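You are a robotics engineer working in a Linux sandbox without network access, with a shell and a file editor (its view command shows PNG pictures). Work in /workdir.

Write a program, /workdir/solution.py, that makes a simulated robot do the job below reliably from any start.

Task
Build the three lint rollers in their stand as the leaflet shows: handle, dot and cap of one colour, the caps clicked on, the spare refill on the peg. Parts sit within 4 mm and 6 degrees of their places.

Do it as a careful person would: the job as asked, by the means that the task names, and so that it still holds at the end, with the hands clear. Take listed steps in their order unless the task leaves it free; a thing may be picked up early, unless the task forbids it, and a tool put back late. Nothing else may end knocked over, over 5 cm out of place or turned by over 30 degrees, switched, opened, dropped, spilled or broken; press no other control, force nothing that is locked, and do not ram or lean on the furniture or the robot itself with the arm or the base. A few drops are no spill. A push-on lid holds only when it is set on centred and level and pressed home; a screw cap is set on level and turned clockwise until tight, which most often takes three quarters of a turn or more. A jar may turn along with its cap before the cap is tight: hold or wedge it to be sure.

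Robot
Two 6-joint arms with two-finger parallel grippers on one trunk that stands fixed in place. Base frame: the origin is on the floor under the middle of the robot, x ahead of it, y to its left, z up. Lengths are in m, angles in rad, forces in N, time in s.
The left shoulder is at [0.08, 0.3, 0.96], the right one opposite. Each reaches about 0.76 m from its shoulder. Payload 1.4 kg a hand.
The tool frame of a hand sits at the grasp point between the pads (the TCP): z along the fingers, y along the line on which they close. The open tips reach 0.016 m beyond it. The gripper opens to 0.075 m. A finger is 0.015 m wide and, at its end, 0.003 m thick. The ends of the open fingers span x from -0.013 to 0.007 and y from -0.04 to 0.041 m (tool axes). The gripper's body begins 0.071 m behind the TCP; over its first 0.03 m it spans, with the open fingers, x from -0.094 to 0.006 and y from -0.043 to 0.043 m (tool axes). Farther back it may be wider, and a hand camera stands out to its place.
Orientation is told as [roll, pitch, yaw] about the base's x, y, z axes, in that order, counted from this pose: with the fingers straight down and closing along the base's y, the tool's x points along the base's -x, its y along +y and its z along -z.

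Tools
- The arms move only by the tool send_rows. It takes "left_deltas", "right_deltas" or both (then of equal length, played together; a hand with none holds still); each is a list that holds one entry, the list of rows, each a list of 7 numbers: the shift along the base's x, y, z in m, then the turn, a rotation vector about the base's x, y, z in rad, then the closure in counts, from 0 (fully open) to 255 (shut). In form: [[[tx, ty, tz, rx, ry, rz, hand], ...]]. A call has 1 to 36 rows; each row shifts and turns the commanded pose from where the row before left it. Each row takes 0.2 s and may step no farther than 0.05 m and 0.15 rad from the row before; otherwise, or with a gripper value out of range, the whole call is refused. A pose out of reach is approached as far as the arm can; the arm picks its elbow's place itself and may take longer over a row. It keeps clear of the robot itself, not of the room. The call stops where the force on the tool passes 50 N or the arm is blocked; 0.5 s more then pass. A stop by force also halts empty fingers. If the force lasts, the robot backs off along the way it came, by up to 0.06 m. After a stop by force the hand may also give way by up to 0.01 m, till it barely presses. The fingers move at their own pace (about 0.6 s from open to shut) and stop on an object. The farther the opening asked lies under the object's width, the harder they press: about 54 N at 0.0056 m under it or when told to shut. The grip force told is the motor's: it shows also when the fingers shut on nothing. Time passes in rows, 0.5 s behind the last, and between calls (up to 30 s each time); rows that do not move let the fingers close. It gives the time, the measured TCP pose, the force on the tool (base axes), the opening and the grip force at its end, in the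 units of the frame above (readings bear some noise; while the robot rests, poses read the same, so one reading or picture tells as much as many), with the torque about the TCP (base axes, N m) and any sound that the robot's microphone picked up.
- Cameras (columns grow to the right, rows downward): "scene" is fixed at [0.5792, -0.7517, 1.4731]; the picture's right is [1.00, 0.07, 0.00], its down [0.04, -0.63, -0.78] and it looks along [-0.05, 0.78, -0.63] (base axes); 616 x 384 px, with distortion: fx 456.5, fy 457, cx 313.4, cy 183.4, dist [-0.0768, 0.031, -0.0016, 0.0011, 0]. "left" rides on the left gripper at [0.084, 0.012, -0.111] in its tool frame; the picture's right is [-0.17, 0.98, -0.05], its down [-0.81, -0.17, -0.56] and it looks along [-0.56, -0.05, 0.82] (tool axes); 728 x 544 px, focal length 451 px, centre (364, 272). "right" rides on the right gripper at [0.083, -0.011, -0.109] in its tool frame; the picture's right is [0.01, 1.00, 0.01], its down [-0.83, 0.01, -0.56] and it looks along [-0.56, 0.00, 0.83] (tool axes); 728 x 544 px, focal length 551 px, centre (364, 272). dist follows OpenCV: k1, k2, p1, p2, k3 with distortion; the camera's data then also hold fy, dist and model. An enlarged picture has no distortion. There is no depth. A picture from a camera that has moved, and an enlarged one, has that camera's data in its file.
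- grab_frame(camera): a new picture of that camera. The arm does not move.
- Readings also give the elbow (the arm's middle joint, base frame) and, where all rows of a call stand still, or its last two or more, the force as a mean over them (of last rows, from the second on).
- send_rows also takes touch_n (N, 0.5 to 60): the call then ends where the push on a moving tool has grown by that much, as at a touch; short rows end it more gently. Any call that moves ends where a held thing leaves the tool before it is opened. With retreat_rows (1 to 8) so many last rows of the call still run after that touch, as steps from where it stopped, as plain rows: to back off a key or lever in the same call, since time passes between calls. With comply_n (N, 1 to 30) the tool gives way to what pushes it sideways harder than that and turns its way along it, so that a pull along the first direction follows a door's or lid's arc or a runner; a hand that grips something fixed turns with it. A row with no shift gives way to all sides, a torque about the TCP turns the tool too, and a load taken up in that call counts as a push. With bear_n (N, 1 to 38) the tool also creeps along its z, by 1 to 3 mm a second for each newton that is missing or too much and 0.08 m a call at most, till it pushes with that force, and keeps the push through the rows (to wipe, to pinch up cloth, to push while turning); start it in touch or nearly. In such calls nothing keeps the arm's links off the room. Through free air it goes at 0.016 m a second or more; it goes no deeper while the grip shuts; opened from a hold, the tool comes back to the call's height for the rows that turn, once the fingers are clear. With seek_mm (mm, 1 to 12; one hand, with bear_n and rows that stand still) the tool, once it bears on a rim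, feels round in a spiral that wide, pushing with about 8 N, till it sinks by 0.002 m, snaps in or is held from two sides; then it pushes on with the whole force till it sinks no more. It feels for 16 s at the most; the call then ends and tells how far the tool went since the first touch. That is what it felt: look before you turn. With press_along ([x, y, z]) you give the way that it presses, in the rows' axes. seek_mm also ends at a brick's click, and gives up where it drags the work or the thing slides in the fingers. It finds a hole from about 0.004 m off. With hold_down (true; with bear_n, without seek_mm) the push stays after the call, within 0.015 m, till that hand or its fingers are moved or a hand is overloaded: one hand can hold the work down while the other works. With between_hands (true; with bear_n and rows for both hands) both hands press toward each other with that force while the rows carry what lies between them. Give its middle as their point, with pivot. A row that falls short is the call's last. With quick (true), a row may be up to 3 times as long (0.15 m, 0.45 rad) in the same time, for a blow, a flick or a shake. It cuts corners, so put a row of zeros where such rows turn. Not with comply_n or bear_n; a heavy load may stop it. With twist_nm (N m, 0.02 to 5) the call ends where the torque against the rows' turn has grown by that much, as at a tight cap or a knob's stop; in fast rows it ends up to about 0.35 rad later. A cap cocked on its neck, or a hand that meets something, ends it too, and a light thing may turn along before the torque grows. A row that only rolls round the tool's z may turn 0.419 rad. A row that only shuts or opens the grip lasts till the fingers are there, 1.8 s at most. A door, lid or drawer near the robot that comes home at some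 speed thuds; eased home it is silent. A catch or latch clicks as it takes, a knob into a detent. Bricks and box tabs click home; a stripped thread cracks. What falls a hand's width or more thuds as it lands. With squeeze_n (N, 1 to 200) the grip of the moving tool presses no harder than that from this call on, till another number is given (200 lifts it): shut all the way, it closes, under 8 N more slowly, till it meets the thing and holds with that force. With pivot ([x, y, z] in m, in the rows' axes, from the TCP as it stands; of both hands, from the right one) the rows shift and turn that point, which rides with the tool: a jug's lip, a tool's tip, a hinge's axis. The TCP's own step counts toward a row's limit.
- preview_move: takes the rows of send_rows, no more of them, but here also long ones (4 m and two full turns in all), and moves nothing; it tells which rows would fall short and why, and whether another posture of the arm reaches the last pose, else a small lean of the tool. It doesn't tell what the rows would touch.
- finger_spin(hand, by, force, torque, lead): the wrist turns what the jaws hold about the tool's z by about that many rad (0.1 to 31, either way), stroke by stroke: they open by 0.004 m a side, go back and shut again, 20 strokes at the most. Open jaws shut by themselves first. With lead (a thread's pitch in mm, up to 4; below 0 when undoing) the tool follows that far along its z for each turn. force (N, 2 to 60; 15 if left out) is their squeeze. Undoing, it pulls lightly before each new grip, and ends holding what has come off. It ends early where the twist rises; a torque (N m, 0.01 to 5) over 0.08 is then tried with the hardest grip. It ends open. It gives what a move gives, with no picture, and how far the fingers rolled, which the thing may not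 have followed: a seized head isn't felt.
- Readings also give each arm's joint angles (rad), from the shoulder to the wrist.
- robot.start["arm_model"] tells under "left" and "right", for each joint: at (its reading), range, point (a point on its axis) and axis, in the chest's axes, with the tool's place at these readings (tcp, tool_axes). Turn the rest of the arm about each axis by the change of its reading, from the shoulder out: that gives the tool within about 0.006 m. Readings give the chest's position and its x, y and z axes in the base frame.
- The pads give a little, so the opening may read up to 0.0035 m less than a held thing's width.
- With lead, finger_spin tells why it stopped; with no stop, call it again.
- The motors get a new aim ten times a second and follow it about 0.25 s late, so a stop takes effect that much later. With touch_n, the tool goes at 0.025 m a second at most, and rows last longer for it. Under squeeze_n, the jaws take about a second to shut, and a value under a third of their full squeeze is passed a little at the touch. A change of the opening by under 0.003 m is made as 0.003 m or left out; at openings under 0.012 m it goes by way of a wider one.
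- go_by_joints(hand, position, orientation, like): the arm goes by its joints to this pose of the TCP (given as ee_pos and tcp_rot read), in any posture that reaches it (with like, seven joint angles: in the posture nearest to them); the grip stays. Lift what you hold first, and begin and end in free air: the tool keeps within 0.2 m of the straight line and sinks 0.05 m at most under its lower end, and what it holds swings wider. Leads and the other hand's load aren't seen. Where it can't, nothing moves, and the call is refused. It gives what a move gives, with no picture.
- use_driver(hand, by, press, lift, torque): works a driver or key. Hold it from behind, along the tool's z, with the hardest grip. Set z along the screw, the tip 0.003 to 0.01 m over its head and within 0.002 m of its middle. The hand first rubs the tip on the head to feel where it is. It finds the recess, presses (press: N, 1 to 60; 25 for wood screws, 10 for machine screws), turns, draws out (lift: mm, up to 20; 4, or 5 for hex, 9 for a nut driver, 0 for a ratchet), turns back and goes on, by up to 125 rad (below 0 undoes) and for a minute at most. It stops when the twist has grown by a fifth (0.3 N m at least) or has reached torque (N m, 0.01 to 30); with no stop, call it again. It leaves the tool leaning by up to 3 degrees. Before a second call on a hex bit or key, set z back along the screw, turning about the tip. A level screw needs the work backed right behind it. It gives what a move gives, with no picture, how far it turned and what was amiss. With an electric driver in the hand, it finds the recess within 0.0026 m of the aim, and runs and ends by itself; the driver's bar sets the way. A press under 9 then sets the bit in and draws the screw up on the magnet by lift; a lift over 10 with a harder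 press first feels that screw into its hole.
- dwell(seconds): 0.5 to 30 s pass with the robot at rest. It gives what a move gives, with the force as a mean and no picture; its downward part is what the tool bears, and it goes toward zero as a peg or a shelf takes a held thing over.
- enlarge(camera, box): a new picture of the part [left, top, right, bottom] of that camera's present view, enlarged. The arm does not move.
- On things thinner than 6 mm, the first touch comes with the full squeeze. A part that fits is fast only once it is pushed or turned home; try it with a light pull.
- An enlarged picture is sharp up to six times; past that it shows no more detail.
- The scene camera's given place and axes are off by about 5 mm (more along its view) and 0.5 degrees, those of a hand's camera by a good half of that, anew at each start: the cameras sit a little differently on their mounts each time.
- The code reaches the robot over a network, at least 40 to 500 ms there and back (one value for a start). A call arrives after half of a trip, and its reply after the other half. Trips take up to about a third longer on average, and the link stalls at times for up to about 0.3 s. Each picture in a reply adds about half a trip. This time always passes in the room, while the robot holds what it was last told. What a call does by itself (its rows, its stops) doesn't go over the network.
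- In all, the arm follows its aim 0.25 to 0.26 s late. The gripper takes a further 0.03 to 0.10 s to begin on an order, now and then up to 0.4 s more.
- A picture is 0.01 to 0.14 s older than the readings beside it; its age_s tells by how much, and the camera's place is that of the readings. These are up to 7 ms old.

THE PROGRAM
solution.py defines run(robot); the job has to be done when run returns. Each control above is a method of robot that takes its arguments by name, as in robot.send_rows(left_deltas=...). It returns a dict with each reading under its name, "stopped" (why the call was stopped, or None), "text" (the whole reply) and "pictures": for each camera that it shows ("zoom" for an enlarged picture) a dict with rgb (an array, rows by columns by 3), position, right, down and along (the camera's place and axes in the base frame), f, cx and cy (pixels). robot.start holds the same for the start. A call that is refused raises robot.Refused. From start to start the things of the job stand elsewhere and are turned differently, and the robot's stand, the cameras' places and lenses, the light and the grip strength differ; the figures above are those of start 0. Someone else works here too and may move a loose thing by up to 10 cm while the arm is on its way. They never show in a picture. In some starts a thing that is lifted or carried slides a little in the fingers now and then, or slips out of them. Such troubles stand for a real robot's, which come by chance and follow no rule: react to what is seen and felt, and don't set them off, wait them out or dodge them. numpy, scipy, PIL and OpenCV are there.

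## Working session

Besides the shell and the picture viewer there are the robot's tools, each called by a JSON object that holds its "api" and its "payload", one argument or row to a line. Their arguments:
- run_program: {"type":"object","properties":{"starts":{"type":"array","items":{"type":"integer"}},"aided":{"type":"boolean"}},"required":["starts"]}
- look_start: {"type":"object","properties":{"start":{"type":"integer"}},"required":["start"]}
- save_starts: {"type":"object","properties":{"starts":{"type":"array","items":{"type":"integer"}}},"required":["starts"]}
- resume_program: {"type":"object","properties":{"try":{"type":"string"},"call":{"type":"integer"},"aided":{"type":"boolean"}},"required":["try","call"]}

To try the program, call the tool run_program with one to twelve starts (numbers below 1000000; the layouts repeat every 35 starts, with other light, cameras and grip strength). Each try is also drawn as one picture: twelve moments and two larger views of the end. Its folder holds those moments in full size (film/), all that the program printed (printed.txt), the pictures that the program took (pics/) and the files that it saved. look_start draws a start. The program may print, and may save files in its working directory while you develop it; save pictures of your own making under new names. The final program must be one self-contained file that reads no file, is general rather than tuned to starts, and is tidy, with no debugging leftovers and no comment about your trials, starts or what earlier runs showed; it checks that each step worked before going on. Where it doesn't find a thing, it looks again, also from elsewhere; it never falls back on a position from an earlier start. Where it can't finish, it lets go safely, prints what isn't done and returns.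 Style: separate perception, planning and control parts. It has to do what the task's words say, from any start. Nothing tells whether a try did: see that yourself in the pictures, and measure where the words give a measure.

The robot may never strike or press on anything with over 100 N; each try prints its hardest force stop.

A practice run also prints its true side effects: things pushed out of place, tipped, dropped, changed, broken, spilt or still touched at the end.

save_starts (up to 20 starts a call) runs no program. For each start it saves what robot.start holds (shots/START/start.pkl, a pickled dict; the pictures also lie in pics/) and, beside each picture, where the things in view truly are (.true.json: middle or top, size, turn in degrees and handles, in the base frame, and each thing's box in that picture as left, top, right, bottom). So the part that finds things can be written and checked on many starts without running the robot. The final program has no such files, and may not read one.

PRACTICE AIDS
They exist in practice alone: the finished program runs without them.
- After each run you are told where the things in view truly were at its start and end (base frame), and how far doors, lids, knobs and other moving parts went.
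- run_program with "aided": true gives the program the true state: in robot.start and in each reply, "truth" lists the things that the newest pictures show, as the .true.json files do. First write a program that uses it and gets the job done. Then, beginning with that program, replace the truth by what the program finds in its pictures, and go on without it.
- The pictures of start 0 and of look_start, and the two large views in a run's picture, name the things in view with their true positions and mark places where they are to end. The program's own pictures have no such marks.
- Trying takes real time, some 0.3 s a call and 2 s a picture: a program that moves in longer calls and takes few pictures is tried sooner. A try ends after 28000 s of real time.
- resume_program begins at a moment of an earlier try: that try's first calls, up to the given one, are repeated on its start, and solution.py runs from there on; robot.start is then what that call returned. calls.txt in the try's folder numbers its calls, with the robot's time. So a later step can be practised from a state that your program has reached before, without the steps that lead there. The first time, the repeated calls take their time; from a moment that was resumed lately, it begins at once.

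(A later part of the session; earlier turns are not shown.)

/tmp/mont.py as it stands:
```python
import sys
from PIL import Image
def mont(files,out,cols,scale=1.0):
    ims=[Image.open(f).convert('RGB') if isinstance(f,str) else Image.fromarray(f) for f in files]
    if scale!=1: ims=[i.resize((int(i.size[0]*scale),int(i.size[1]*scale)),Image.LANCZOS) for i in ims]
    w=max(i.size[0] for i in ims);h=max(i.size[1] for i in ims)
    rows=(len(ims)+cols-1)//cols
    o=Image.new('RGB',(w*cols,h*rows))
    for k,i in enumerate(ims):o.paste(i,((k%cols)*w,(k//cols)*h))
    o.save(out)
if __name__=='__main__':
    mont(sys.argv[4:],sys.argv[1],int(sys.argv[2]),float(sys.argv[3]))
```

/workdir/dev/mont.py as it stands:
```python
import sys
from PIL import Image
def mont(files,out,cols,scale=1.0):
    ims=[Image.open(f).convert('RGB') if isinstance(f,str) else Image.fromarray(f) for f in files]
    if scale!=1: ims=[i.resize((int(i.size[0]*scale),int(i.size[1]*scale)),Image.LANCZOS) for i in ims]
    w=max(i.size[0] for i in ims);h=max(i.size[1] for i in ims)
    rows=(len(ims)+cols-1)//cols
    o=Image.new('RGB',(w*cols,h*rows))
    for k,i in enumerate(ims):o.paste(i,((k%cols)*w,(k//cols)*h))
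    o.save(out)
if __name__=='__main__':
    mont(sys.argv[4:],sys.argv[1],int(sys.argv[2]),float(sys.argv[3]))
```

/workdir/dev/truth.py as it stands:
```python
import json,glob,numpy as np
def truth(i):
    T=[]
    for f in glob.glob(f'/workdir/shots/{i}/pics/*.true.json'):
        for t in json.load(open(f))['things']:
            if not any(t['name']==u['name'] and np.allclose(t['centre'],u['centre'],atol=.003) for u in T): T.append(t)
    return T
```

```bash
cd /workdir && cat > dev/kin.py <<'EOF'
import numpy as np
from scipy.spatial.transform import Rotation as Rot
DOWN = np.diag([-1.0, 1.0, -1.0])
UP = np.array([0.0, 0.0, 1.0])
def unit(v):
    v=np.asarray(v,float); return v/np.linalg.norm(v)
def rotm(v):
    v=np.asarray(v,float); a=np.sqrt(v@v)
    if a<1e-12: return np.eye(3)
    x,y,z=v/a; K=np.array([[0,-z,y],[z,0,-x],[-y,x,0]])
    return np.eye(3)+np.sin(a)*K+(1-np.cos(a))*K@K
def rotv(R): return Rot.from_matrix(R).as_rotvec()
def read_pose(r,side):
    return np.array(r[side+'_ee_pos']), Rot.from_euler('xyz',r[side+'_tcp_rot']).as_matrix()@DOWN
def tool_R(az,pitch,roll=0):
    """fingers point along azimuth az, pitch below the horizon"""
    return rotm([0,0,az])@rotm([0,pitch-np.pi/2,0])@DOWN@rotm([0,0,roll])
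IDX=[0,1,3,4,5,6]
class Kin:
    def __init__(s,start,side):
        m=start['arm_model'][side]
        C=np.array(start['chest position']); A=np.array(start['chest axes']).T
        s.q0=np.array(m['at'])[IDX]; s.rng=np.array(m['range'])[IDX]
        s.pt=np.array(m['point'])[IDX]@A.T+C; s.ax=np.array([unit(a) for a in np.array(m['axis'])[IDX]@A.T])
        s.tcp=A@np.array(m['tcp'])+C; s.R=Rot.from_matrix(A@np.array(m['tool_axes']).T).as_matrix()
        # wrist centre: closest point of axes 5 and 6
        t=np.linalg.lstsq(np.c_[s.ax[4],-s.ax[5]],s.pt[5]-s.pt[4],rcond=None)[0]
        W=s.pt[5]+t[1]*s.ax[5]
        s.w_tool=s.R.T@(W-s.tcp)
        n=s.ax[1]; e=np.cross(n,UP)
        s.az0=np.arctan2(e[1],e[0])
        pl=lambda p: complex((p-s.pt[0])@e,p[2])
        s.sh=pl(s.pt[1]); s.l1=pl(s.pt[2])-s.sh; s.l2=pl(s.pt[3])-pl(s.pt[2]); s.l3=pl(W)-pl(s.pt[3])
        s.a5=complex(s.ax[4]@e,s.ax[4][2])
    def fk(s,q,full=False):
        R=np.eye(3); t=np.zeros(3); P=[];A=[]
        for i in range(6):
            P.append(R@s.pt[i]+t); A.append(R@s.ax[i])
            Ri=rotm(s.ax[i]*(q[i]-s.q0[i]))
            t=t+R@(s.pt[i]-Ri@s.pt[i]); R=R@Ri
        if full: return R@s.tcp+t,R@s.R,np.array(P),np.array(A)
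        return R@s.tcp+t,R@s.R
    def ik(s,p,R):
        W=p+R@s.w_tool; d=W-s.pt[0]; az=np.arctan2(d[1],d[0])
        e=np.array([np.cos(az),np.sin(az),0]); z=R[:,2]
        zc=complex(z@e,z[2])
        if abs(zc)<1e-3: return None
        l3=zc/abs(zc)*abs(s.l3)
        P=complex(d@e,W[2])-l3-s.sh; D=abs(P); a,b=abs(s.l1),abs(s.l2)
        c=(a*a+D*D-b*b)/(2*a*D)
        if abs(c)>=1: return None
        l1=P/D*a*np.exp(1j*np.arccos(c)); l2=P-l1
        t1=-np.angle(l1/s.l1); t2=-np.angle(l2/s.l2); t3=-np.angle(l3/s.l3)
        dq=np.zeros(6); dq[0]=(az-s.az0)*s.ax[0][2]; dq[1]=t1; dq[2]=t2-t1; dq[3]=t3-t2
        M=(rotm(s.ax[0]*dq[0])@rotm(s.ax[1]*t3)).T@R@s.R.T
        ang=lambda ax,u,v: np.arctan2(ax@np.cross(u,v),u@v-(u@ax)*(v@ax))
        dq[4]=ang(s.ax[4],s.ax[5],M@s.ax[5])
        M=rotm(s.ax[4]*dq[4]).T@M
        dq[5]=ang(s.ax[5],s.ax[4],M@s.ax[4])
        return s.q0+dq
    def margin(s,q):
        if q is None: return -1
        m=np.minimum(q-s.rng[:,0],s.rng[:,1]-q); return m.min()
EOF
cat > dev/mot.py <<'EOF'
from kin import *
class Arm:
    def __init__(s,robot,side):
        s.robot=robot;s.side=side;s.kin=Kin(robot.start,side)
        s.p,s.R=read_pose(robot.start,side); s.grip=0; s.last=robot.start
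    def rows(s,path,v=0.03,w=0.12):
        rows=[];p,R=s.p,s.R
        for p1,R1 in path:
            d=np.array(p1)-p; r=rotv(R1@R.T); n=max(1,int(np.ceil(max(np.linalg.norm(d)/v,np.linalg.norm(r)/w))))
            rows+=[[*(d/n),*(r/n),s.grip]]*n; p,R=np.array(p1),R1
        s.p,s.R=p,R
        return rows
    def go(s,path,v=0.03,w=0.12,**k):
        rows=s.rows(path,v,w)
        for i in range(0,len(rows),36):
            s.last=s.robot.send_rows(**{s.side+'_deltas':[[[float(x) for x in r] for r in rows[i:i+36]]]},**k)
        return s.last
    @property
    def q(s): return np.array(s.last[s.side+'_joint angles'])[IDX]
EOF
cat > solution.py <<'EOF'
import sys; sys.path.insert(0,'/workdir/dev')
from mot import *
import pickle
def run(robot):
    rng=np.random.default_rng(1); log=[]
    for side in('left','right'):
        a=Arm(robot,side); home=(a.p,a.R); sy=0.3 if side=='left' else -0.3
        o=Arm(robot,'right' if side=='left' else 'left')
        if side=='left': o.go([([0.3,-0.45,1.02],tool_R(-0.4,1.3))]); keep=o
        else: a=keep
        poses=[]
        while len(poses)<24:
            p=np.array([rng.uniform(.3,.55),np.sign(sy)*rng.uniform(-.1,.35),rng.uniform(.92,1.08)])
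            az=np.arctan2(p[1]-sy,p[0]-.06)+rng.uniform(-.8,.8)
            R=tool_R(az,rng.uniform(.7,1.7),rng.uniform(-.3,.3))
            if a.kin.margin(a.kin.ik(p,R))<.1: continue
            c=p+R@[.084,0,-.111]; d=R@[-.3,0,.95]
            h=c+d*(0.76-c[2])/d[2]
            if not(.42<h[0]<.68 and -.3<h[1]<.25): continue
            poses.append((p,R))
        for P in poses:
            r=a.go([P]); g=robot.grab_frame(camera=side)
            log.append(dict(side=side,cmd=P,r={k:v for k,v in r.items() if k!='pictures'},pic=g['pictures'][side],truth=g['truth']))
        a.go([([0.3,1.5*sy,1.02],tool_R(sy*1.3,1.3))])
    pickle.dump((dict(robot.start),log),open('log.pkl','wb'))
EOF
python3 - <<'EOF'
import sys,pickle; sys.path.insert(0,'/workdir/dev')
from kin import *
for i in (0,3):
  st=pickle.load(open(f'/workdir/shots/{i}/start.pkl','rb'))
  for side in('left','right'):
    k=Kin(st,side); print(k.w_tool,abs(k.l1),abs(k.l2),abs(k.l3),k.sh,k.l3,k.a5)
    q=k.q0+np.array([.3,.2,-.1,-.5,.3,.4]); print(k.ik(*k.fk(q))-q)
st=pickle.load(open(f'/workdir/shots/0/start.pkl','rb'));k=Kin(st,'left')
p,R=k.fk([0.489, 0.353, 1.499, 0.346, 1.963, 0.278]);print(p,Rot.from_matrix(R@DOWN).as_euler('xyz'))
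EOF
```

```text
[-4.40270402e-02  3.42767468e-05 -1.66297672e-01] 0.2640197334787822 0.25225774399340073 0.07399909394881192 (0.019999999100000068+0.9599j) (0.00021174592700873296-0.07399879099625539j) (0.99999687501493+0.0024999920750376835j)
[ 9.17751342e-06  8.70889730e-05 -1.77786329e-04  4.60165521e-04
  3.61325141e-06  1.14327783e-04]
[-4.40238972e-02  9.52437233e-06 -1.66254744e-01] 0.264035184779436 0.2523641370004406 0.07398297019668142 (0.020000238399824538+0.9599j) (0.00011833504837560627-0.07398287555873573j) (-0.9999977951090705-0.0020999469035138086j)
[-2.81748773e-05 -1.11397394e-04  2.00145191e-04 -5.56237959e-04
 -1.09860019e-05 -1.68397693e-04]
[-4.40548654e-02  2.61010684e-05 -1.66268419e-01] 0.2639782584061948 0.25226206629499276 0.07402887774564783 (0.019991191982709284+0.9599j) (-0.00013502897941652936-0.07402875459883673j) (0.9999983798825739-0.001800064506478216j)
[-1.59932391e-04 -2.54864439e-05  3.06530380e-05 -6.94386304e-05
 -6.20156990e-05 -1.60046095e-04]
[-4.39725049e-02 -1.72953752e-05 -1.66375423e-01] 0.2640491746089156 0.2522029136631555 0.0740132283927354 (0.020038119117344794+0.9599j) (-0.0001898811390962929-0.07401298482204477j) (-0.9999975754877017+0.002200075001848122j)
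[ 6.17974248e-05 -1.20682354e-04  1.91712794e-04 -5.28935734e-04
  2.39216315e-05 -8.62856189e-05]
[0.54944545 0.09894638 1.02672212] [-0.01198089 -0.99759242 -0.00253311]
```

{"api": "run_program", "payload": {
  "starts": [0,3,5],
  "aided": true
}}

```text
start 0: the program ran to its end; ended at 142 s after 99 calls; force stops 0; side effects: none; picture: runs/004_start0/film.png
truly, at the start (base frame, m): orange roller handle middle [0.511, 0.278, 0.769], turned -88.0 degrees; roller drum middle [0.471, -0.151, 0.792], turned 138.0 degrees; lint refill middle [0.496, -0.252, 0.792], turned -40.0 degrees; teal roller handle middle [0.514, 0.205, 0.769], turned -88.0 degrees; roller drum middle [0.543, -0.178, 0.792], turned -132.0 degrees; lint refill middle [0.529, -0.302, 0.792], turned 165.0 degrees; blue roller handle middle [0.508, 0.352, 0.769], turned -88.0 degrees; roller drum middle [0.721, -0.189, 0.786], turned 168.0 degrees; lint refill middle [0.569, -0.255, 0.792], turned -124.0 degrees; lint refill middle [0.691, -0.284, 0.792], turned 43.0 degrees; orange end cap middle [0.42, -0.085, 0.751], turned -150.0 degrees; teal end cap middle [0.444, 0.022, 0.751], turned 123.0 degrees; blue end cap middle [0.484, 0.134, 0.751], turned 90.0 degrees; label middle [0.533, 0.51, 0.813], turned -88.0 degrees; folded blue t-shirt middle [0.571, -0.476, 0.767]; folded blue t-shirt middle [0.564, -0.471, 0.747]
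truly, at the end (base frame, m): orange roller handle middle [0.511, 0.278, 0.769], turned -88.0 degrees; roller drum middle [0.471, -0.151, 0.792], turned 138.0 degrees; lint refill middle [0.496, -0.252, 0.792], turned -40.0 degrees; teal roller handle middle [0.514, 0.205, 0.769], turned -88.0 degrees; roller drum middle [0.543, -0.178, 0.792], turned -132.0 degrees; lint refill middle [0.529, -0.302, 0.792], turned 165.0 degrees; blue roller handle middle [0.508, 0.352, 0.769], turned -88.0 degrees; roller drum middle [0.721, -0.189, 0.786], turned 168.0 degrees; lint refill middle [0.569, -0.255, 0.792], turned -124.0 degrees; lint refill middle [0.691, -0.284, 0.792], turned 43.0 degrees; orange end cap middle [0.42, -0.085, 0.751], turned -150.0 degrees; teal end cap middle [0.444, 0.022, 0.751], turned 123.0 degrees; blue end cap middle [0.484, 0.134, 0.751], turned 90.0 degrees; label middle [0.533, 0.51, 0.813], turned -88.0 degrees; folded blue t-shirt middle [0.571, -0.476, 0.767]; folded blue t-shirt middle [0.564, -0.471, 0.747]

start 3: the program ran to its end; ended at 113 s after 99 calls; force stops 0; side effects: none; picture: runs/004_start3/film.png
truly, at the start (base frame, m): orange roller handle middle [0.565, 0.314, 0.768], turned -90.0 degrees; roller drum middle [0.659, -0.215, 0.791], turned -54.0 degrees; lint refill middle [0.437, -0.261, 0.791], turned -38.0 degrees; teal roller handle middle [0.565, 0.242, 0.768], turned -90.0 degrees; roller drum middle [0.544, -0.245, 0.791], turned -76.0 degrees; lint refill middle [0.615, -0.246, 0.791], turned 53.0 degrees; blue roller handle middle [0.566, 0.387, 0.768], turned -90.0 degrees; roller drum middle [0.574, -0.187, 0.791], turned 155.0 degrees; lint refill middle [0.47,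 -0.186, 0.791], turned -120.0 degrees; lint refill middle [0.728, -0.225, 0.791], turned 98.0 degrees; orange end cap middle [0.697, -0.023, 0.751], turned 100.0 degrees; teal end cap middle [0.494, 0.19, 0.751], turned 7.0 degrees; blue end cap middle [0.501, 0.061, 0.751], turned 180.0 degrees; roller parts board middle [0.583, 0.063, 0.753], turned -90.0 degrees; roller stand middle [0.612, 0.063, 0.77], turned -90.0 degrees; folded blue t-shirt middle [0.623, -0.433, 0.766]
truly, at the end (base frame, m): orange roller handle middle [0.565, 0.314, 0.768], turned -90.0 degrees; roller drum middle [0.659, -0.215, 0.791], turned -54.0 degrees; lint refill middle [0.437, -0.261, 0.791], turned -38.0 degrees; teal roller handle middle [0.565, 0.242, 0.768], turned -90.0 degrees; roller drum middle [0.544, -0.245, 0.791], turned -76.0 degrees; lint refill middle [0.615, -0.246, 0.791], turned 53.0 degrees; blue roller handle middle [0.566, 0.387, 0.768], turned -90.0 degrees; roller drum middle [0.574, -0.187, 0.791], turned 155.0 degrees; lint refill middle [0.47, -0.186, 0.791], turned -120.0 degrees; lint refill middle [0.728, -0.225, 0.791], turned 98.0 degrees; orange end cap middle [0.697, -0.023, 0.751], turned 100.0 degrees; teal end cap middle [0.494, 0.19, 0.751], turned 7.0 degrees; blue end cap middle [0.501, 0.061, 0.751], turned 180.0 degrees; label middle [0.598, 0.548, 0.813], turned -90.0 degrees; folded blue t-shirt middle [0.623, -0.433, 0.766]; dispatch carton right flap middle [0.2, -0.716, 0.721], turned to 5.0 degrees (shut -90.0, open 60.0)
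truly, parts that move: dispatch carton right flap turns from -90 (shut) to 60 (open) degrees: 5 at the start, 5 to 5 on the way, 5 at the end; dispatch carton front flap turns from -90 (shut) to 60 (open) degrees: 6 at the start, 6 to 6 on the way, 6 at the end

start 5: the program ran to its end; ended at 117 s after 99 calls; force stops 0; side effects: none; picture: runs/004_start5/film.png
truly, at the start (base frame, m): orange roller handle middle [0.501, 0.067, 0.774], turned -96.0 degrees; roller drum middle [0.519, -0.423, 0.797], turned 147.0 degrees; lint refill middle [0.371, -0.379, 0.797], turned 51.0 degrees; teal roller handle middle [0.508, 0.136, 0.774], turned -96.0 degrees; roller drum middle [0.39, -0.272, 0.797], turned 31.0 degrees; lint refill middle [0.421, -0.403, 0.797], turned 84.0 degrees; blue roller handle middle [0.516, 0.204, 0.774], turned -96.0 degrees; roller drum middle [0.645, -0.362, 0.791], turned 94.0 degrees; lint refill middle [0.56, -0.356, 0.797], turned 96.0 degrees; lint refill middle [0.583, -0.44, 0.797], turned 150.0 degrees; orange end cap middle [0.466, -0.027, 0.758], turned -145.0 degrees; teal end cap middle [0.626, -0.172, 0.758], turned -41.0 degrees; blue end cap middle [0.443, -0.089, 0.758], turned -155.0 degrees; roller parts board middle [0.503, -0.105, 0.76], turned -96.0 degrees; roller stand middle [0.53, -0.108, 0.776], turned -96.0 degrees; label middle [0.564, 0.376, 0.821], turned -96.0 degrees
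truly, at the end (base frame, m): orange roller handle middle [0.501, 0.067, 0.774], turned -96.0 degrees; roller drum middle [0.519, -0.423, 0.797], turned 147.0 degrees; lint refill middle [0.371, -0.379, 0.797], turned 51.0 degrees; teal roller handle middle [0.508, 0.136, 0.774], turned -96.0 degrees; roller drum middle [0.39, -0.272, 0.797], turned 31.0 degrees; lint refill middle [0.421, -0.403, 0.797], turned 84.0 degrees; blue roller handle middle [0.516, 0.204, 0.774], turned -96.0 degrees; roller drum middle [0.645, -0.362, 0.791], turned 94.0 degrees; lint refill middle [0.56, -0.356, 0.797], turned 96.0 degrees; lint refill middle [0.583, -0.44, 0.797], turned 150.0 degrees; orange end cap middle [0.466, -0.027, 0.758], turned -145.0 degrees; teal end cap middle [0.626, -0.172, 0.758], turned -41.0 degrees; blue end cap middle [0.443, -0.089, 0.758], turned -155.0 degrees; folded blue t-shirt middle [0.484, -0.604, 0.774]; label middle [0.564, 0.376, 0.821], turned -96.0 degrees; folded blue t-shirt middle [0.481, -0.596, 0.755]
```

```bash
cd /workdir; ls runs
```

```text
002_start0
003_start0
004_start0
004_start3
004_start5
```

```bash
cd /workdir && python3 - <<'EOF'
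import sys,pickle; sys.path.insert(0,'/workdir/dev')
from kin import *
from mont import mont
import cv2
st,log=pickle.load(open('runs/004_start0/log.pkl','rb'))
ims=[]
for L in log[0:3]+log[24:27]:
    im=L['pic']['rgb'].copy(); c=L['pic']
    for t in L['truth']:
        X=np.array(t['centre'])-c['position']; u=c['f']*(X@c['right'])/(X@c['along'])+c['cx']; v=c['f']*(X@c['down'])/(X@c['along'])+c['cy']
        cv2.circle(im,(int(u),int(v)),3,(255,0,0),-1)
    ims.append(im)
print(log[0]['truth'][:2])
mont(ims,'/tmp/a.png',3,0.85)
EOF
ls runs/004_start0/pics | head -12
```

```text
[{'name': 'orange roller handle', 'centre': [0.511, 0.278, 0.769], 'size': [0.046, 0.046, 0.204], 'yaw': -88.0, 'tilt': 90, 'foot_top_z': [0.745, 0.792]}, {'name': 'roller drum', 'centre': [0.471, -0.151, 0.792], 'size': [0.036, 0.034, 0.098], 'yaw': 138.0, 'tilt': 0, 'foot_top_z': [0.743, 0.841]}]
000_left.json
000_left.png
000_right.json
000_right.png
000_scene.json
000_scene.png
003_left.json
003_left.png
006_left.json
006_left.png
008_left.json
008_left.png
```

View /tmp/a.png

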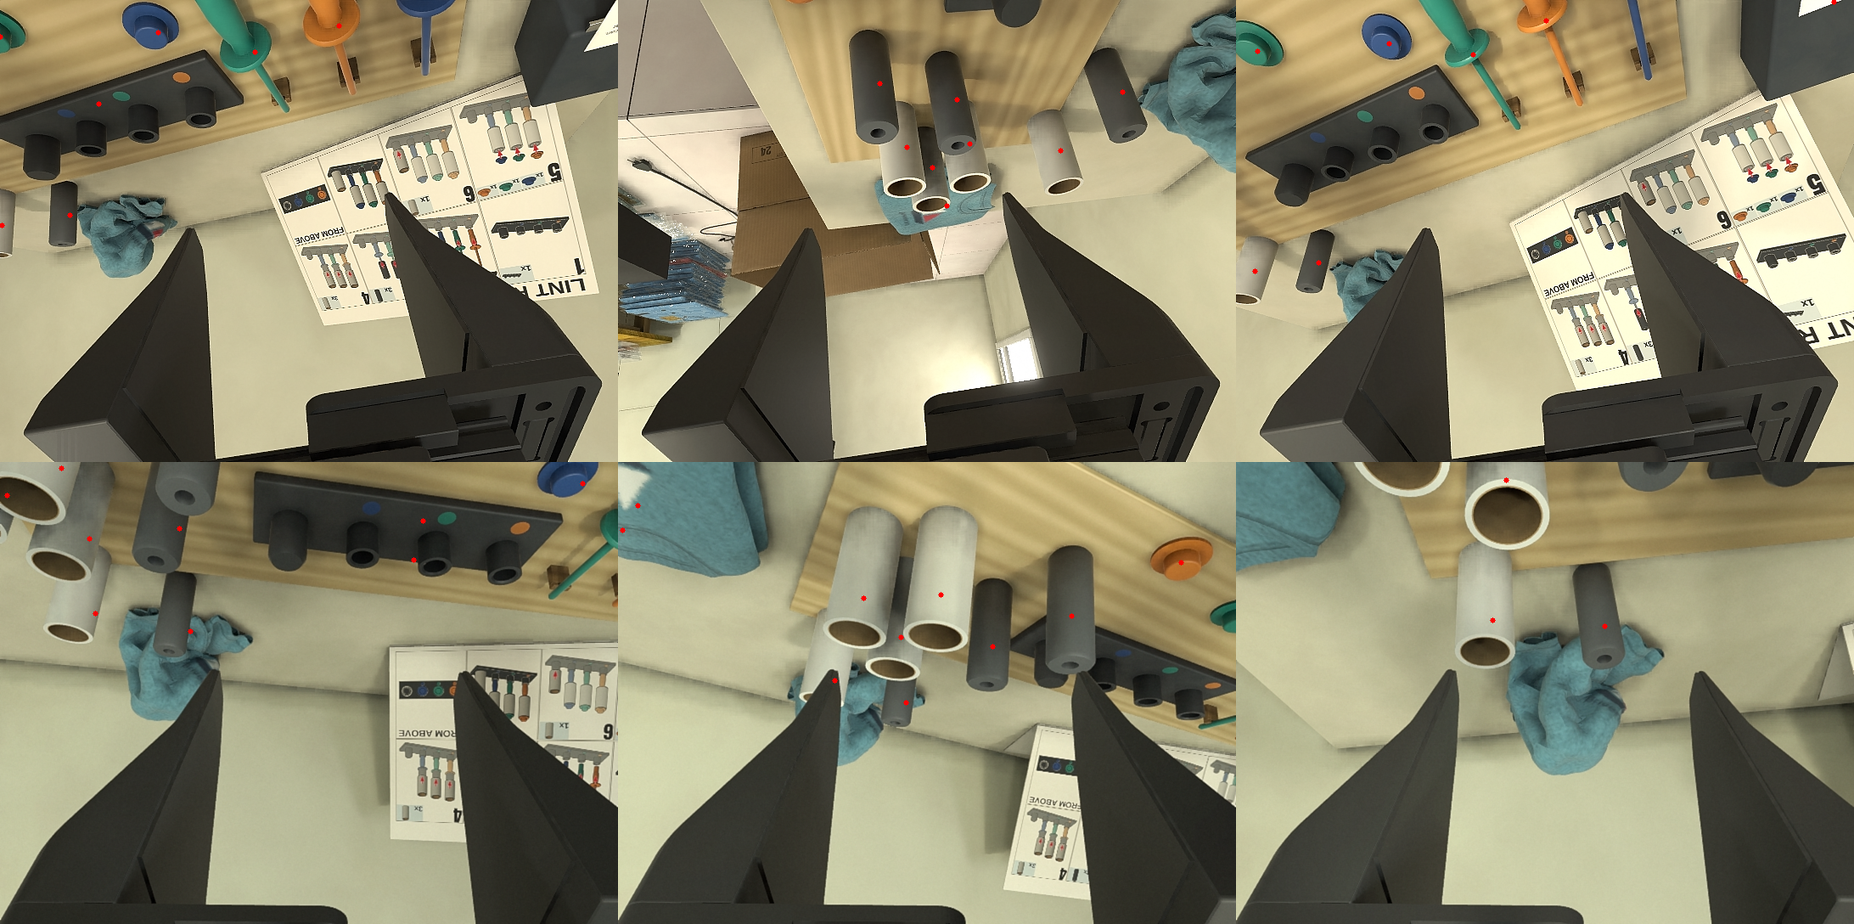

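```bash
cd /workdir && cat > dev/cam.py <<'EOF'
import numpy as np, cv2
def proj(c,X):
    X=np.atleast_2d(X)-c['position']; z=X@c['along']; x=X@c['right']/z; y=X@c['down']/z
    if c.get('dist') is not None:
        k1,k2,p1,p2,k3=c['dist']; r=x*x+y*y; g=1+r*(k1+r*(k2+r*k3))
        x,y=x*g+2*p1*x*y+p2*(r+2*x*x), y*g+p1*(r+2*y*y)+2*p2*x*y
    return np.c_[c['f']*x+c['cx'],c.get('fy',c['f'])*y+c['cy']]
def zoom(robot,name,c,X,half):
    u,v=proj(c,X)[0]; h=half*c['f']/((np.array(X)-c['position'])@c['along']); H,W=c['rgb'].shape[:2]
    box=[u-h,v-h*H/W,u+h,v+h*H/W]
    box=[int(max(0,box[0])),int(max(0,box[1])),int(min(W,box[2])),int(min(H,box[3]))]
    try: r=robot.enlarge(camera=name,box=box)
    except robot.Refused as e: print('refused',box,e); return None
    return r['pictures']['zoom']
EOF
cat > solution.py <<'EOF'
import sys; sys.path.insert(0,'/workdir/dev')
from mot import *
from cam import *
import pickle
def run(robot):
    L=Arm(robot,'left');R=Arm(robot,'right'); sc=robot.start['pictures']['scene']; P={}
    P['h1']=zoom(robot,'scene',sc,[.514,.205,.769],.125)
    P['st']=zoom(robot,'scene',sc,[.572,.026,.769],.17)
    # gripper views in the scene camera
    R.go([([0.3,-0.416,1.05],tool_R(0,1.0))])
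    al=sc['along']; rt=sc['right']; dn=sc['down']
    for k,(p,Rm,g) in enumerate([([.62,-.3,1.05],np.c_[dn,np.cross(rt,dn),rt],0),([.62,-.3,1.05],np.c_[-al,np.cross(rt,-al),rt],0),([.62,-.3,1.05],np.c_[-al,np.cross(rt,-al),rt],140),([.62,-.3,1.05],np.c_[al,np.cross(rt,al),rt],0),([.62,-.3,1.05],np.c_[al,np.cross(rt,al),rt],225)]):
        Rm=Rot.from_matrix(Rm).as_matrix()
        if R.kin.margin(R.kin.ik(np.array(p),Rm))<0: print('skip',k); continue
        R.grip=g; R.go([(p,tool_R(0,0)),(p,Rm)])
        c=zoom(robot,'scene',sc,np.array(p)+Rm@[-.01,0,-.13],.21); c['pose']=read_pose(R.last,'right'); c['q']=R.q; P[f'g{k}']=c
        c=zoom(robot,'scene',sc,np.array(p)+Rm@[-.03,0,-.04],.11); c['pose']=read_pose(R.last,'right'); P[f'f{k}']=c
        if k==0: c=robot.grab_frame(camera='scene')['pictures']['scene']; c['q']=R.q; P['arm']=c
    R.grip=0
    L.go([([0.42,0.2,0.88],tool_R(0,1.75))])
    c=robot.grab_frame(camera='left')['pictures']['left']; P['l']=c
    P['l1']=zoom(robot,'left',c,[.46,.203,.769],.08)
    P['l2']=zoom(robot,'left',c,[.6,.208,.769],.04)
    P['l3']=zoom(robot,'left',c,[.484,.134,.751],.04)
    L.go([([0.46,0.06,0.88],tool_R(-.2,1.6))])
    c=robot.grab_frame(camera='left')['pictures']['left']; P['m']=c
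    P['m1']=zoom(robot,'left',c,[.575,.06,.78],.04)
    pickle.dump(P,open('P.pkl','wb'))
EOF
```

```text
(no output)
```

{"api": "run_program", "payload": {
  "starts": [0],
  "aided": true
}}

```text
start 0: the program ran to its end; ended at 24 s after 21 calls; force stops 0; side effects: none; picture: runs/005_start0/film.png
truly, at the start (base frame, m): orange roller handle middle [0.511, 0.278, 0.769], turned -88.0 degrees; roller drum middle [0.471, -0.151, 0.792], turned 138.0 degrees; lint refill middle [0.496, -0.252, 0.792], turned -40.0 degrees; teal roller handle middle [0.514, 0.205, 0.769], turned -88.0 degrees; roller drum middle [0.543, -0.178, 0.792], turned -132.0 degrees; lint refill middle [0.529, -0.302, 0.792], turned 165.0 degrees; blue roller handle middle [0.508, 0.352, 0.769], turned -88.0 degrees; roller drum middle [0.721, -0.189, 0.786], turned 168.0 degrees; lint refill middle [0.569, -0.255, 0.792], turned -124.0 degrees; lint refill middle [0.691, -0.284, 0.792], turned 43.0 degrees; orange end cap middle [0.42, -0.085, 0.751], turned -150.0 degrees; teal end cap middle [0.444, 0.022, 0.751], turned 123.0 degrees; blue end cap middle [0.484, 0.134, 0.751], turned 90.0 degrees; label middle [0.533, 0.51, 0.813], turned -88.0 degrees; folded blue t-shirt middle [0.571, -0.476, 0.767]; folded blue t-shirt middle [0.564, -0.471, 0.747]
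truly, at the end (base frame, m): orange roller handle middle [0.511, 0.278, 0.769], turned -88.0 degrees; roller drum middle [0.471, -0.151, 0.792], turned 138.0 degrees; lint refill middle [0.496, -0.252, 0.792], turned -40.0 degrees; teal roller handle middle [0.514, 0.205, 0.769], turned -88.0 degrees; roller drum middle [0.543, -0.178, 0.792], turned -132.0 degrees; lint refill middle [0.529, -0.302, 0.792], turned 165.0 degrees; blue roller handle middle [0.508, 0.352, 0.769], turned -88.0 degrees; roller drum middle [0.721, -0.189, 0.786], turned 168.0 degrees; lint refill middle [0.569, -0.255, 0.792], turned -124.0 degrees; lint refill middle [0.691, -0.284, 0.792], turned 43.0 degrees; orange end cap middle [0.42, -0.085, 0.751], turned -150.0 degrees; teal end cap middle [0.444, 0.022, 0.751], turned 123.0 degrees; blue end cap middle [0.484, 0.134, 0.751], turned 90.0 degrees; roller parts board middle [0.542, 0.025, 0.753], turned -88.0 degrees; roller stand middle [0.572, 0.026, 0.771], turned -88.0 degrees; folded blue t-shirt middle [0.571, -0.476, 0.767]
skip 1
skip 2
```

{"api": "save_starts", "payload": {
  "starts": [35,37,44,52,70]
}}

```text
shots/35: start.pkl, pics/000_scene.true.json, pics/000_right.true.json, pics/000_left.true.json
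shots/37: start.pkl, pics/000_scene.true.json, pics/000_right.true.json, pics/000_left.true.json
shots/44: start.pkl, pics/000_scene.true.json, pics/000_right.true.json, pics/000_left.true.json
shots/52: start.pkl, pics/000_scene.true.json, pics/000_right.true.json, pics/000_left.true.json
shots/70: start.pkl, pics/000_scene.true.json, pics/000_right.true.json, pics/000_left.true.json
```

```bash
cd /workdir && python3 - <<'EOF'
import sys,pickle,glob; sys.path.insert(0,'/workdir/dev')
from mont import mont
from truth import *
P=pickle.load(open(sorted(glob.glob('runs/*/P.pkl'))[-1],'rb'))
print(list(P))
mont([P[k]['rgb'] for k in P if k[0] in 'gf'],'/tmp/a.png',2)
mont([P[k]['rgb'] for k in P if k[0] in 'lm' and P[k]],'/tmp/b.png',3,.85)
for i in (35,70,37,44,52):
    T=truth(i); s=pickle.load(open(f'shots/{i}/start.pkl','rb'))
    print('==',i,s['pictures']['scene']['position'])
    for key in ['handle','drum','refill','cap']:
        L=[t for t in T if key in t['name']]
        print('  ',key,L[0]['size'],' '.join(f"{t['name'][0] if key in('handle','cap') else ''}({t['centre'][0]:.3f},{t['centre'][1]:.3f},{t['centre'][2]:.3f})"+(f"T{t['tilt']}Y{t['yaw']:.0f}" if t['tilt'] else '') for t in L))
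EOF
```

```text
['h1', 'st', 'g0', 'f0', 'arm', 'g3', 'f3', 'g4', 'f4', 'l', 'l1', 'l2', 'l3', 'm', 'm1']
== 35 [ 0.5085 -0.7813  1.4309]
   handle [0.046, 0.046, 0.204] o(0.512,0.278,0.769)T90Y-88 t(0.515,0.205,0.769)T90Y-88 b(0.509,0.351,0.769)T90Y-88
   drum [0.036, 0.034, 0.098] (0.471,-0.151,0.792) (0.543,-0.178,0.792) (0.720,-0.189,0.786)
   refill [0.046, 0.045, 0.098] (0.495,-0.252,0.792) (0.529,-0.302,0.792) (0.568,-0.255,0.792) (0.691,-0.284,0.792)
   cap [0.043, 0.041, 0.016] o(0.420,-0.085,0.751) t(0.444,0.022,0.751) b(0.484,0.134,0.751)
== 70 [ 0.3528 -0.5894  1.6282]
   handle [0.046, 0.046, 0.204] o(0.512,0.278,0.769)T90Y-88 t(0.515,0.205,0.769)T90Y-88 b(0.509,0.351,0.769)T90Y-88
   drum [0.036, 0.034, 0.098] (0.471,-0.151,0.792) (0.543,-0.178,0.792) (0.720,-0.189,0.786)
   refill [0.046, 0.045, 0.098] (0.495,-0.252,0.792) (0.529,-0.302,0.792) (0.568,-0.255,0.792) (0.691,-0.284,0.792)
   cap [0.043, 0.041, 0.016] o(0.420,-0.085,0.751) t(0.444,0.022,0.751) b(0.484,0.134,0.751)
== 37 [0.1107 0.6516 1.3523]
   handle [0.046, 0.046, 0.203] o(0.437,0.194,0.761)T92Y-84 t(0.435,0.111,0.763)T90Y-91 b(0.440,0.267,0.761)T92Y-83
   drum [0.036, 0.034, 0.097] (0.386,-0.405,0.787) (0.662,-0.274,0.750)T88Y-95 (0.377,-0.351,0.787)
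   refill [0.046, 0.045, 0.097] (0.325,-0.412,0.787) (0.620,-0.395,0.783)T8Y89 (0.460,-0.357,0.787) (0.547,-0.358,0.787)
   cap [0.043, 0.041, 0.016] o(0.403,0.020,0.746) t(0.367,-0.077,0.746) b(0.587,-0.125,0.746)
== 44 [ 0.0628 -0.702   1.9467]
   handle [0.045, 0.045, 0.198] o(0.516,0.127,0.775)T90Y-95 t(0.530,0.269,0.775)T90Y-95 b(0.523,0.198,0.775)T90Y-95
   drum [0.035, 0.033, 0.095] (0.445,-0.214,0.798) (0.621,-0.292,0.798) (0.724,-0.256,0.763)T87Y-89
   refill [0.045, 0.043, 0.095] (0.383,-0.384,0.798) (0.440,-0.363,0.798) (0.537,-0.281,0.798) (0.563,-0.352,0.798)
   cap [0.042, 0.04, 0.015] o(0.421,0.030,0.758) t(0.626,-0.125,0.758) b(0.443,-0.019,0.758)
== 52 [-0.0311 -1.0714  2.1704]
   handle [0.046, 0.046, 0.205] o(0.523,0.186,0.773)T90Y-94 t(0.527,0.124,0.770)T91Y-86 b(0.529,0.260,0.773)T90Y-94
   drum [0.036, 0.034, 0.098] (0.385,-0.232,0.797) (0.712,-0.395,0.759)T90Y86 (0.428,-0.338,0.797)
   refill [0.046, 0.045, 0.098] (0.390,-0.380,0.797) (0.489,-0.401,0.797) (0.575,-0.327,0.797) (0.733,-0.357,0.767)T87Y70
   cap [0.043, 0.041, 0.016] o(0.658,-0.184,0.755) t(0.433,-0.082,0.755) b(0.421,-0.006,0.755)
```

View /tmp/a.png

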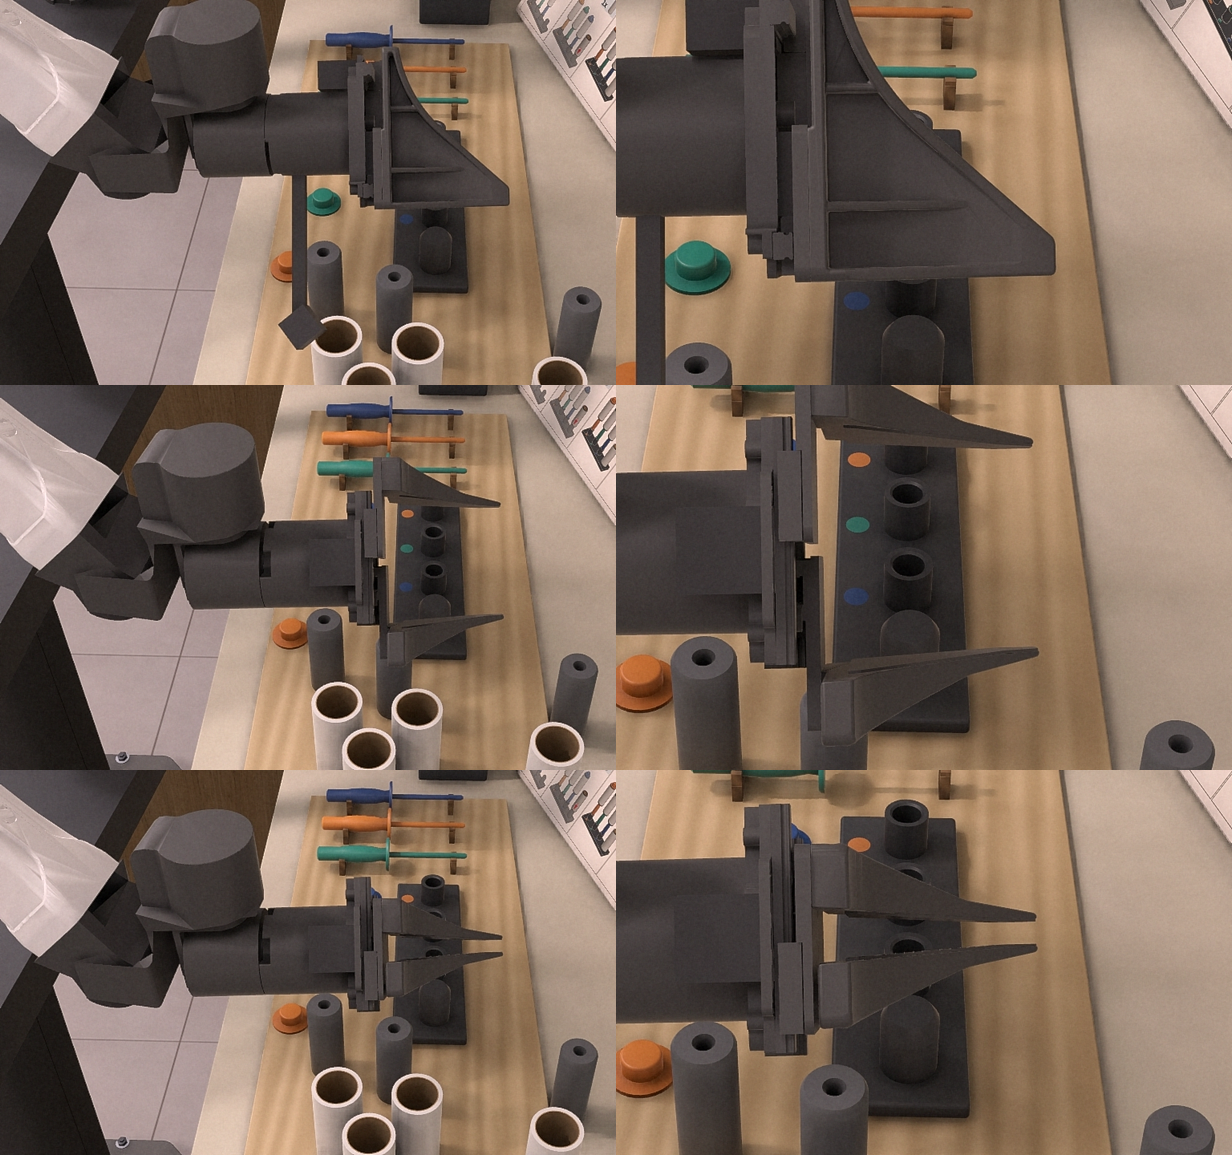

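View /tmp/b.png

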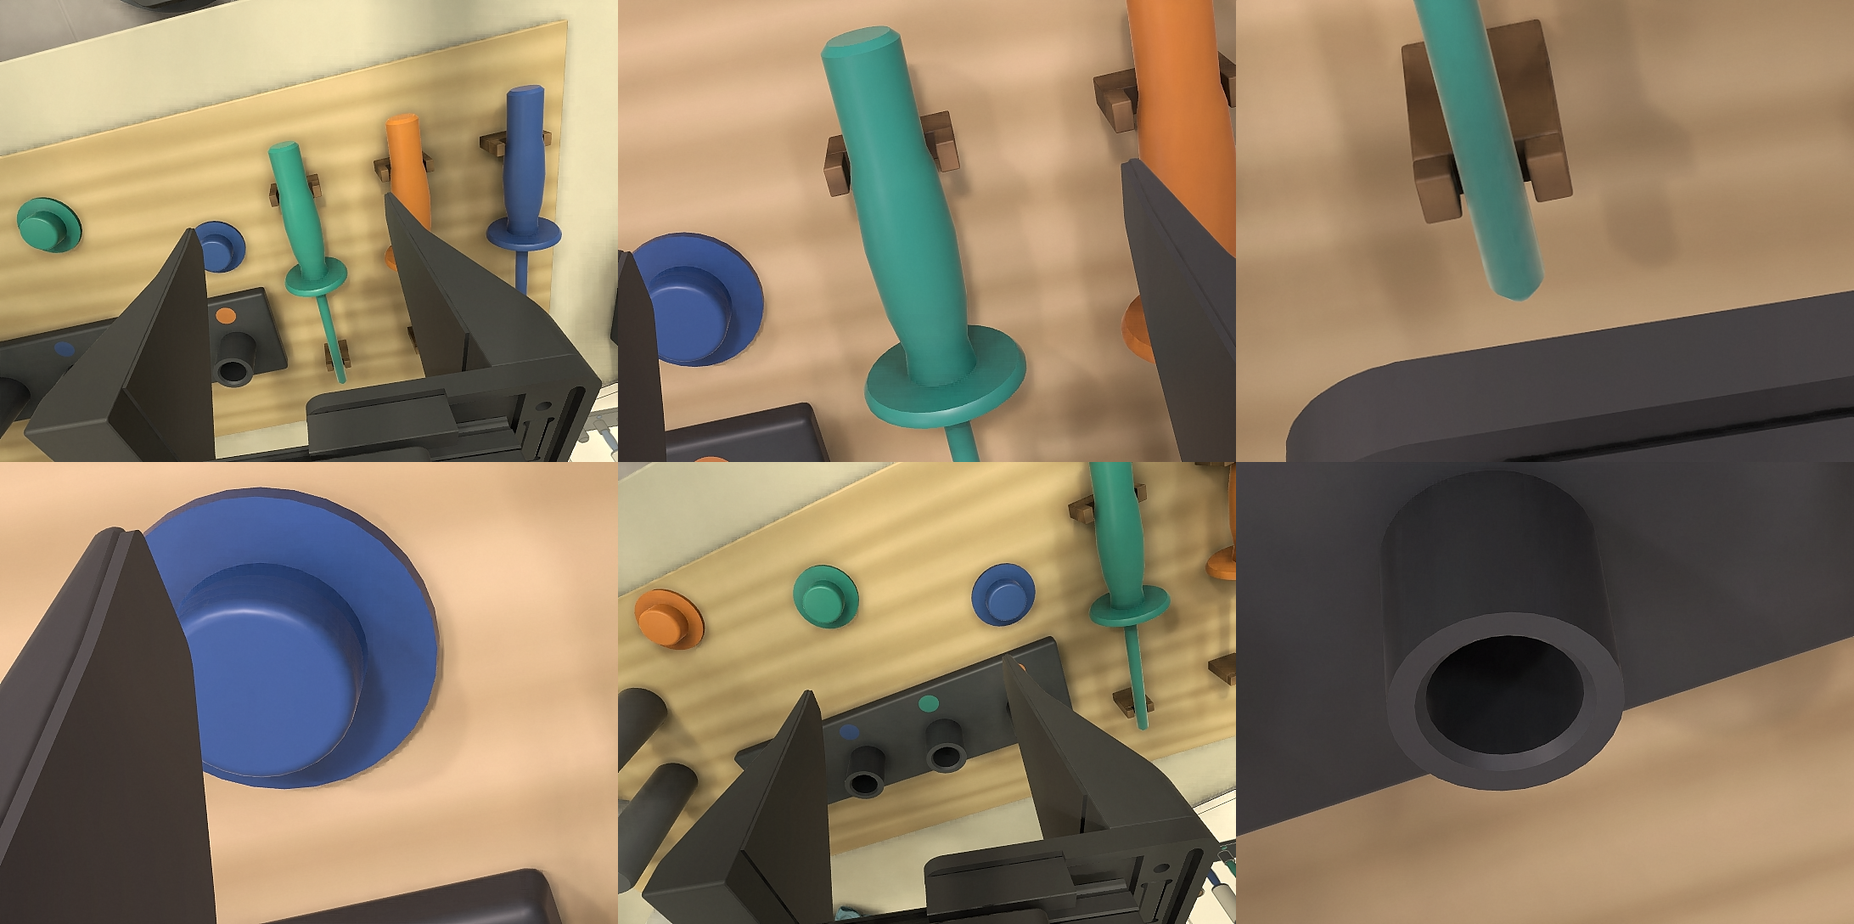

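```bash
cd /workdir
python3 - <<'EOF'
import sys,pickle,glob; sys.path.insert(0,'/workdir/dev')
from cam import *; from kin import *
from PIL import Image
P=pickle.load(open('runs/005_start0/P.pkl','rb'))
def rect(c,o,ex,ey,w,h,k):
    xs,ys=np.meshgrid(np.arange(w*k)/k-w/2,np.arange(h*k)/k-h/2)
    X=o+xs.reshape(-1,1)*ex/1000+ys.reshape(-1,1)*ey/1000
    uv=proj(c,X).reshape(h*k,w*k,2).astype(np.float32)-.5
    im=cv2.remap(c['rgb'],uv[...,0],uv[...,1],cv2.INTER_CUBIC)
    im=(255*(im/255.)**.7).astype(np.uint8)
    for x in range(-w//2,w//2,10):
        cv2.line(im,((x+w//2)*k,0),((x+w//2)*k,8),(255,255,255)); cv2.putText(im,str(x),((x+w//2)*k-10,20),0,.35,(255,255,255))
    for y in range(-h//2,h//2,10):
        cv2.line(im,(0,(y+h//2)*k),(8,(y+h//2)*k),(255,255,255)); cv2.putText(im,str(y),(10,(y+h//2)*k+4),0,.35,(255,255,255))
    return im
c=P['h1']; o=np.array([.514,.205,.769]); ex=rotm([0,0,np.radians(2.3)])[:,0]; ey=unit(np.cross(o-c['position'],ex))
a=rect(c,o,ex,ey,240,80,6)
g=a.astype(float); m=(g[...,1]-g[...,0]); 
w=np.clip((m+22)/(55+22),0,1); mm=(m>12)
print([(round(x/6-120,1),round(mm[:,x].sum()/6,1)) for x in range(0,1440,12) if mm[:,x].any()])
c=P['st']; ey=rotm([0,0,np.radians(2.3)])[:,1]
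b=rect(c,np.array([.572,.026,.755]),ey,ex,360,120,4)
Image.fromarray(np.vstack([a,b])).save('/tmp/a.png')
EOF
```

```text
[(-108.0, np.float64(14.0)), (-106.0, np.float64(18.2)), (-104.0, np.float64(18.2)), (-102.0, np.float64(18.3)), (-100.0, np.float64(18.5)), (-98.0, np.float64(18.5)), (-96.0, np.float64(18.5)), (-94.0, np.float64(18.5)), (-92.0, np.float64(18.3)), (-90.0, np.float64(18.3)), (-88.0, np.float64(18.3)), (-86.0, np.float64(18.2)), (-84.0, np.float64(17.8)), (-82.0, np.float64(17.8)), (-80.0, np.float64(17.8)), (-78.0, np.float64(16.3)), (-76.0, np.float64(16.8)), (-74.0, np.float64(17.3)), (-72.0, np.float64(17.7)), (-70.0, np.float64(19.2)), (-68.0, np.float64(20.5)), (-66.0, np.float64(21.0)), (-64.0, np.float64(21.7)), (-62.0, np.float64(22.2)), (-60.0, np.float64(22.2)), (-58.0, np.float64(22.7)), (-56.0, np.float64(23.2)), (-54.0, np.float64(23.2)), (-52.0, np.float64(23.0)), (-50.0, np.float64(22.7)), (-48.0, np.float64(22.3)), (-46.0, np.float64(22.3)), (-44.0, np.float64(22.0)), (-42.0, np.float64(21.7)), (-40.0, np.float64(21.5)), (-38.0, np.float64(21.3)), (-36.0, np.float64(21.2)), (-34.0, np.float64(20.5)), (-32.0, np.float64(19.8)), (-30.0, np.float64(19.3)), (-28.0, np.float64(18.5)), (-26.0, np.float64(17.8)), (-24.0, np.float64(17.2)), (-22.0, np.float64(16.7)), (-20.0, np.float64(16.5)), (-18.0, np.float64(17.3)), (-16.0, np.float64(17.5)), (-14.0, np.float64(37.0)), (-12.0, np.float64(42.5)), (-10.0, np.float64(15.0)), (-8.0, np.float64(6.3)), (-6.0, np.float64(6.3)), (-4.0, np.float64(6.3)), (-2.0, np.float64(6.7)), (0.0, np.float64(6.7)), (2.0, np.float64(6.7)), (4.0, np.float64(6.7)), (6.0, np.float64(7.0)), (8.0, np.float64(7.0)), (10.0, np.float64(7.0)), (12.0, np.float64(7.2)), (14.0, np.float64(7.2)), (16.0, np.float64(7.2)), (18.0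, np.float64(7.2)), (20.0, np.float64(7.2)), (22.0, np.float64(7.2)), (24.0, np.float64(7.2)), (26.0, np.float64(7.2)), (28.0, np.float64(7.2)), (30.0, np.float64(7.2)), (32.0, np.float64(7.2)), (34.0, np.float64(7.2)), (36.0, np.float64(7.2)), (38.0, np.float64(7.2)), (40.0, np.float64(7.2)), (42.0, np.float64(7.2)), (44.0, np.float64(7.2)), (46.0, np.float64(7.2)), (48.0, np.float64(7.2)), (50.0, np.float64(7.2)), (52.0, np.float64(7.2)), (54.0, np.float64(7.2)), (56.0, np.float64(7.2)), (58.0, np.float64(7.0)), (60.0, np.float64(7.0)), (62.0, np.float64(7.0)), (64.0, np.float64(7.0)), (66.0, np.float64(7.0)), (68.0, np.float64(7.0)), (70.0, np.float64(7.2)), (72.0, np.float64(7.0)), (74.0, np.float64(6.8)), (76.0, np.float64(6.5)), (78.0, np.float64(6.5)), (80.0, np.float64(6.5)), (82.0, np.float64(6.7)), (84.0, np.float64(7.0)), (86.0, np.float64(7.0)), (88.0, np.float64(7.0)), (90.0, np.float64(7.0)), (92.0, np.float64(7.2)), (94.0, np.float64(6.3)), (96.0, np.float64(3.5))]
```

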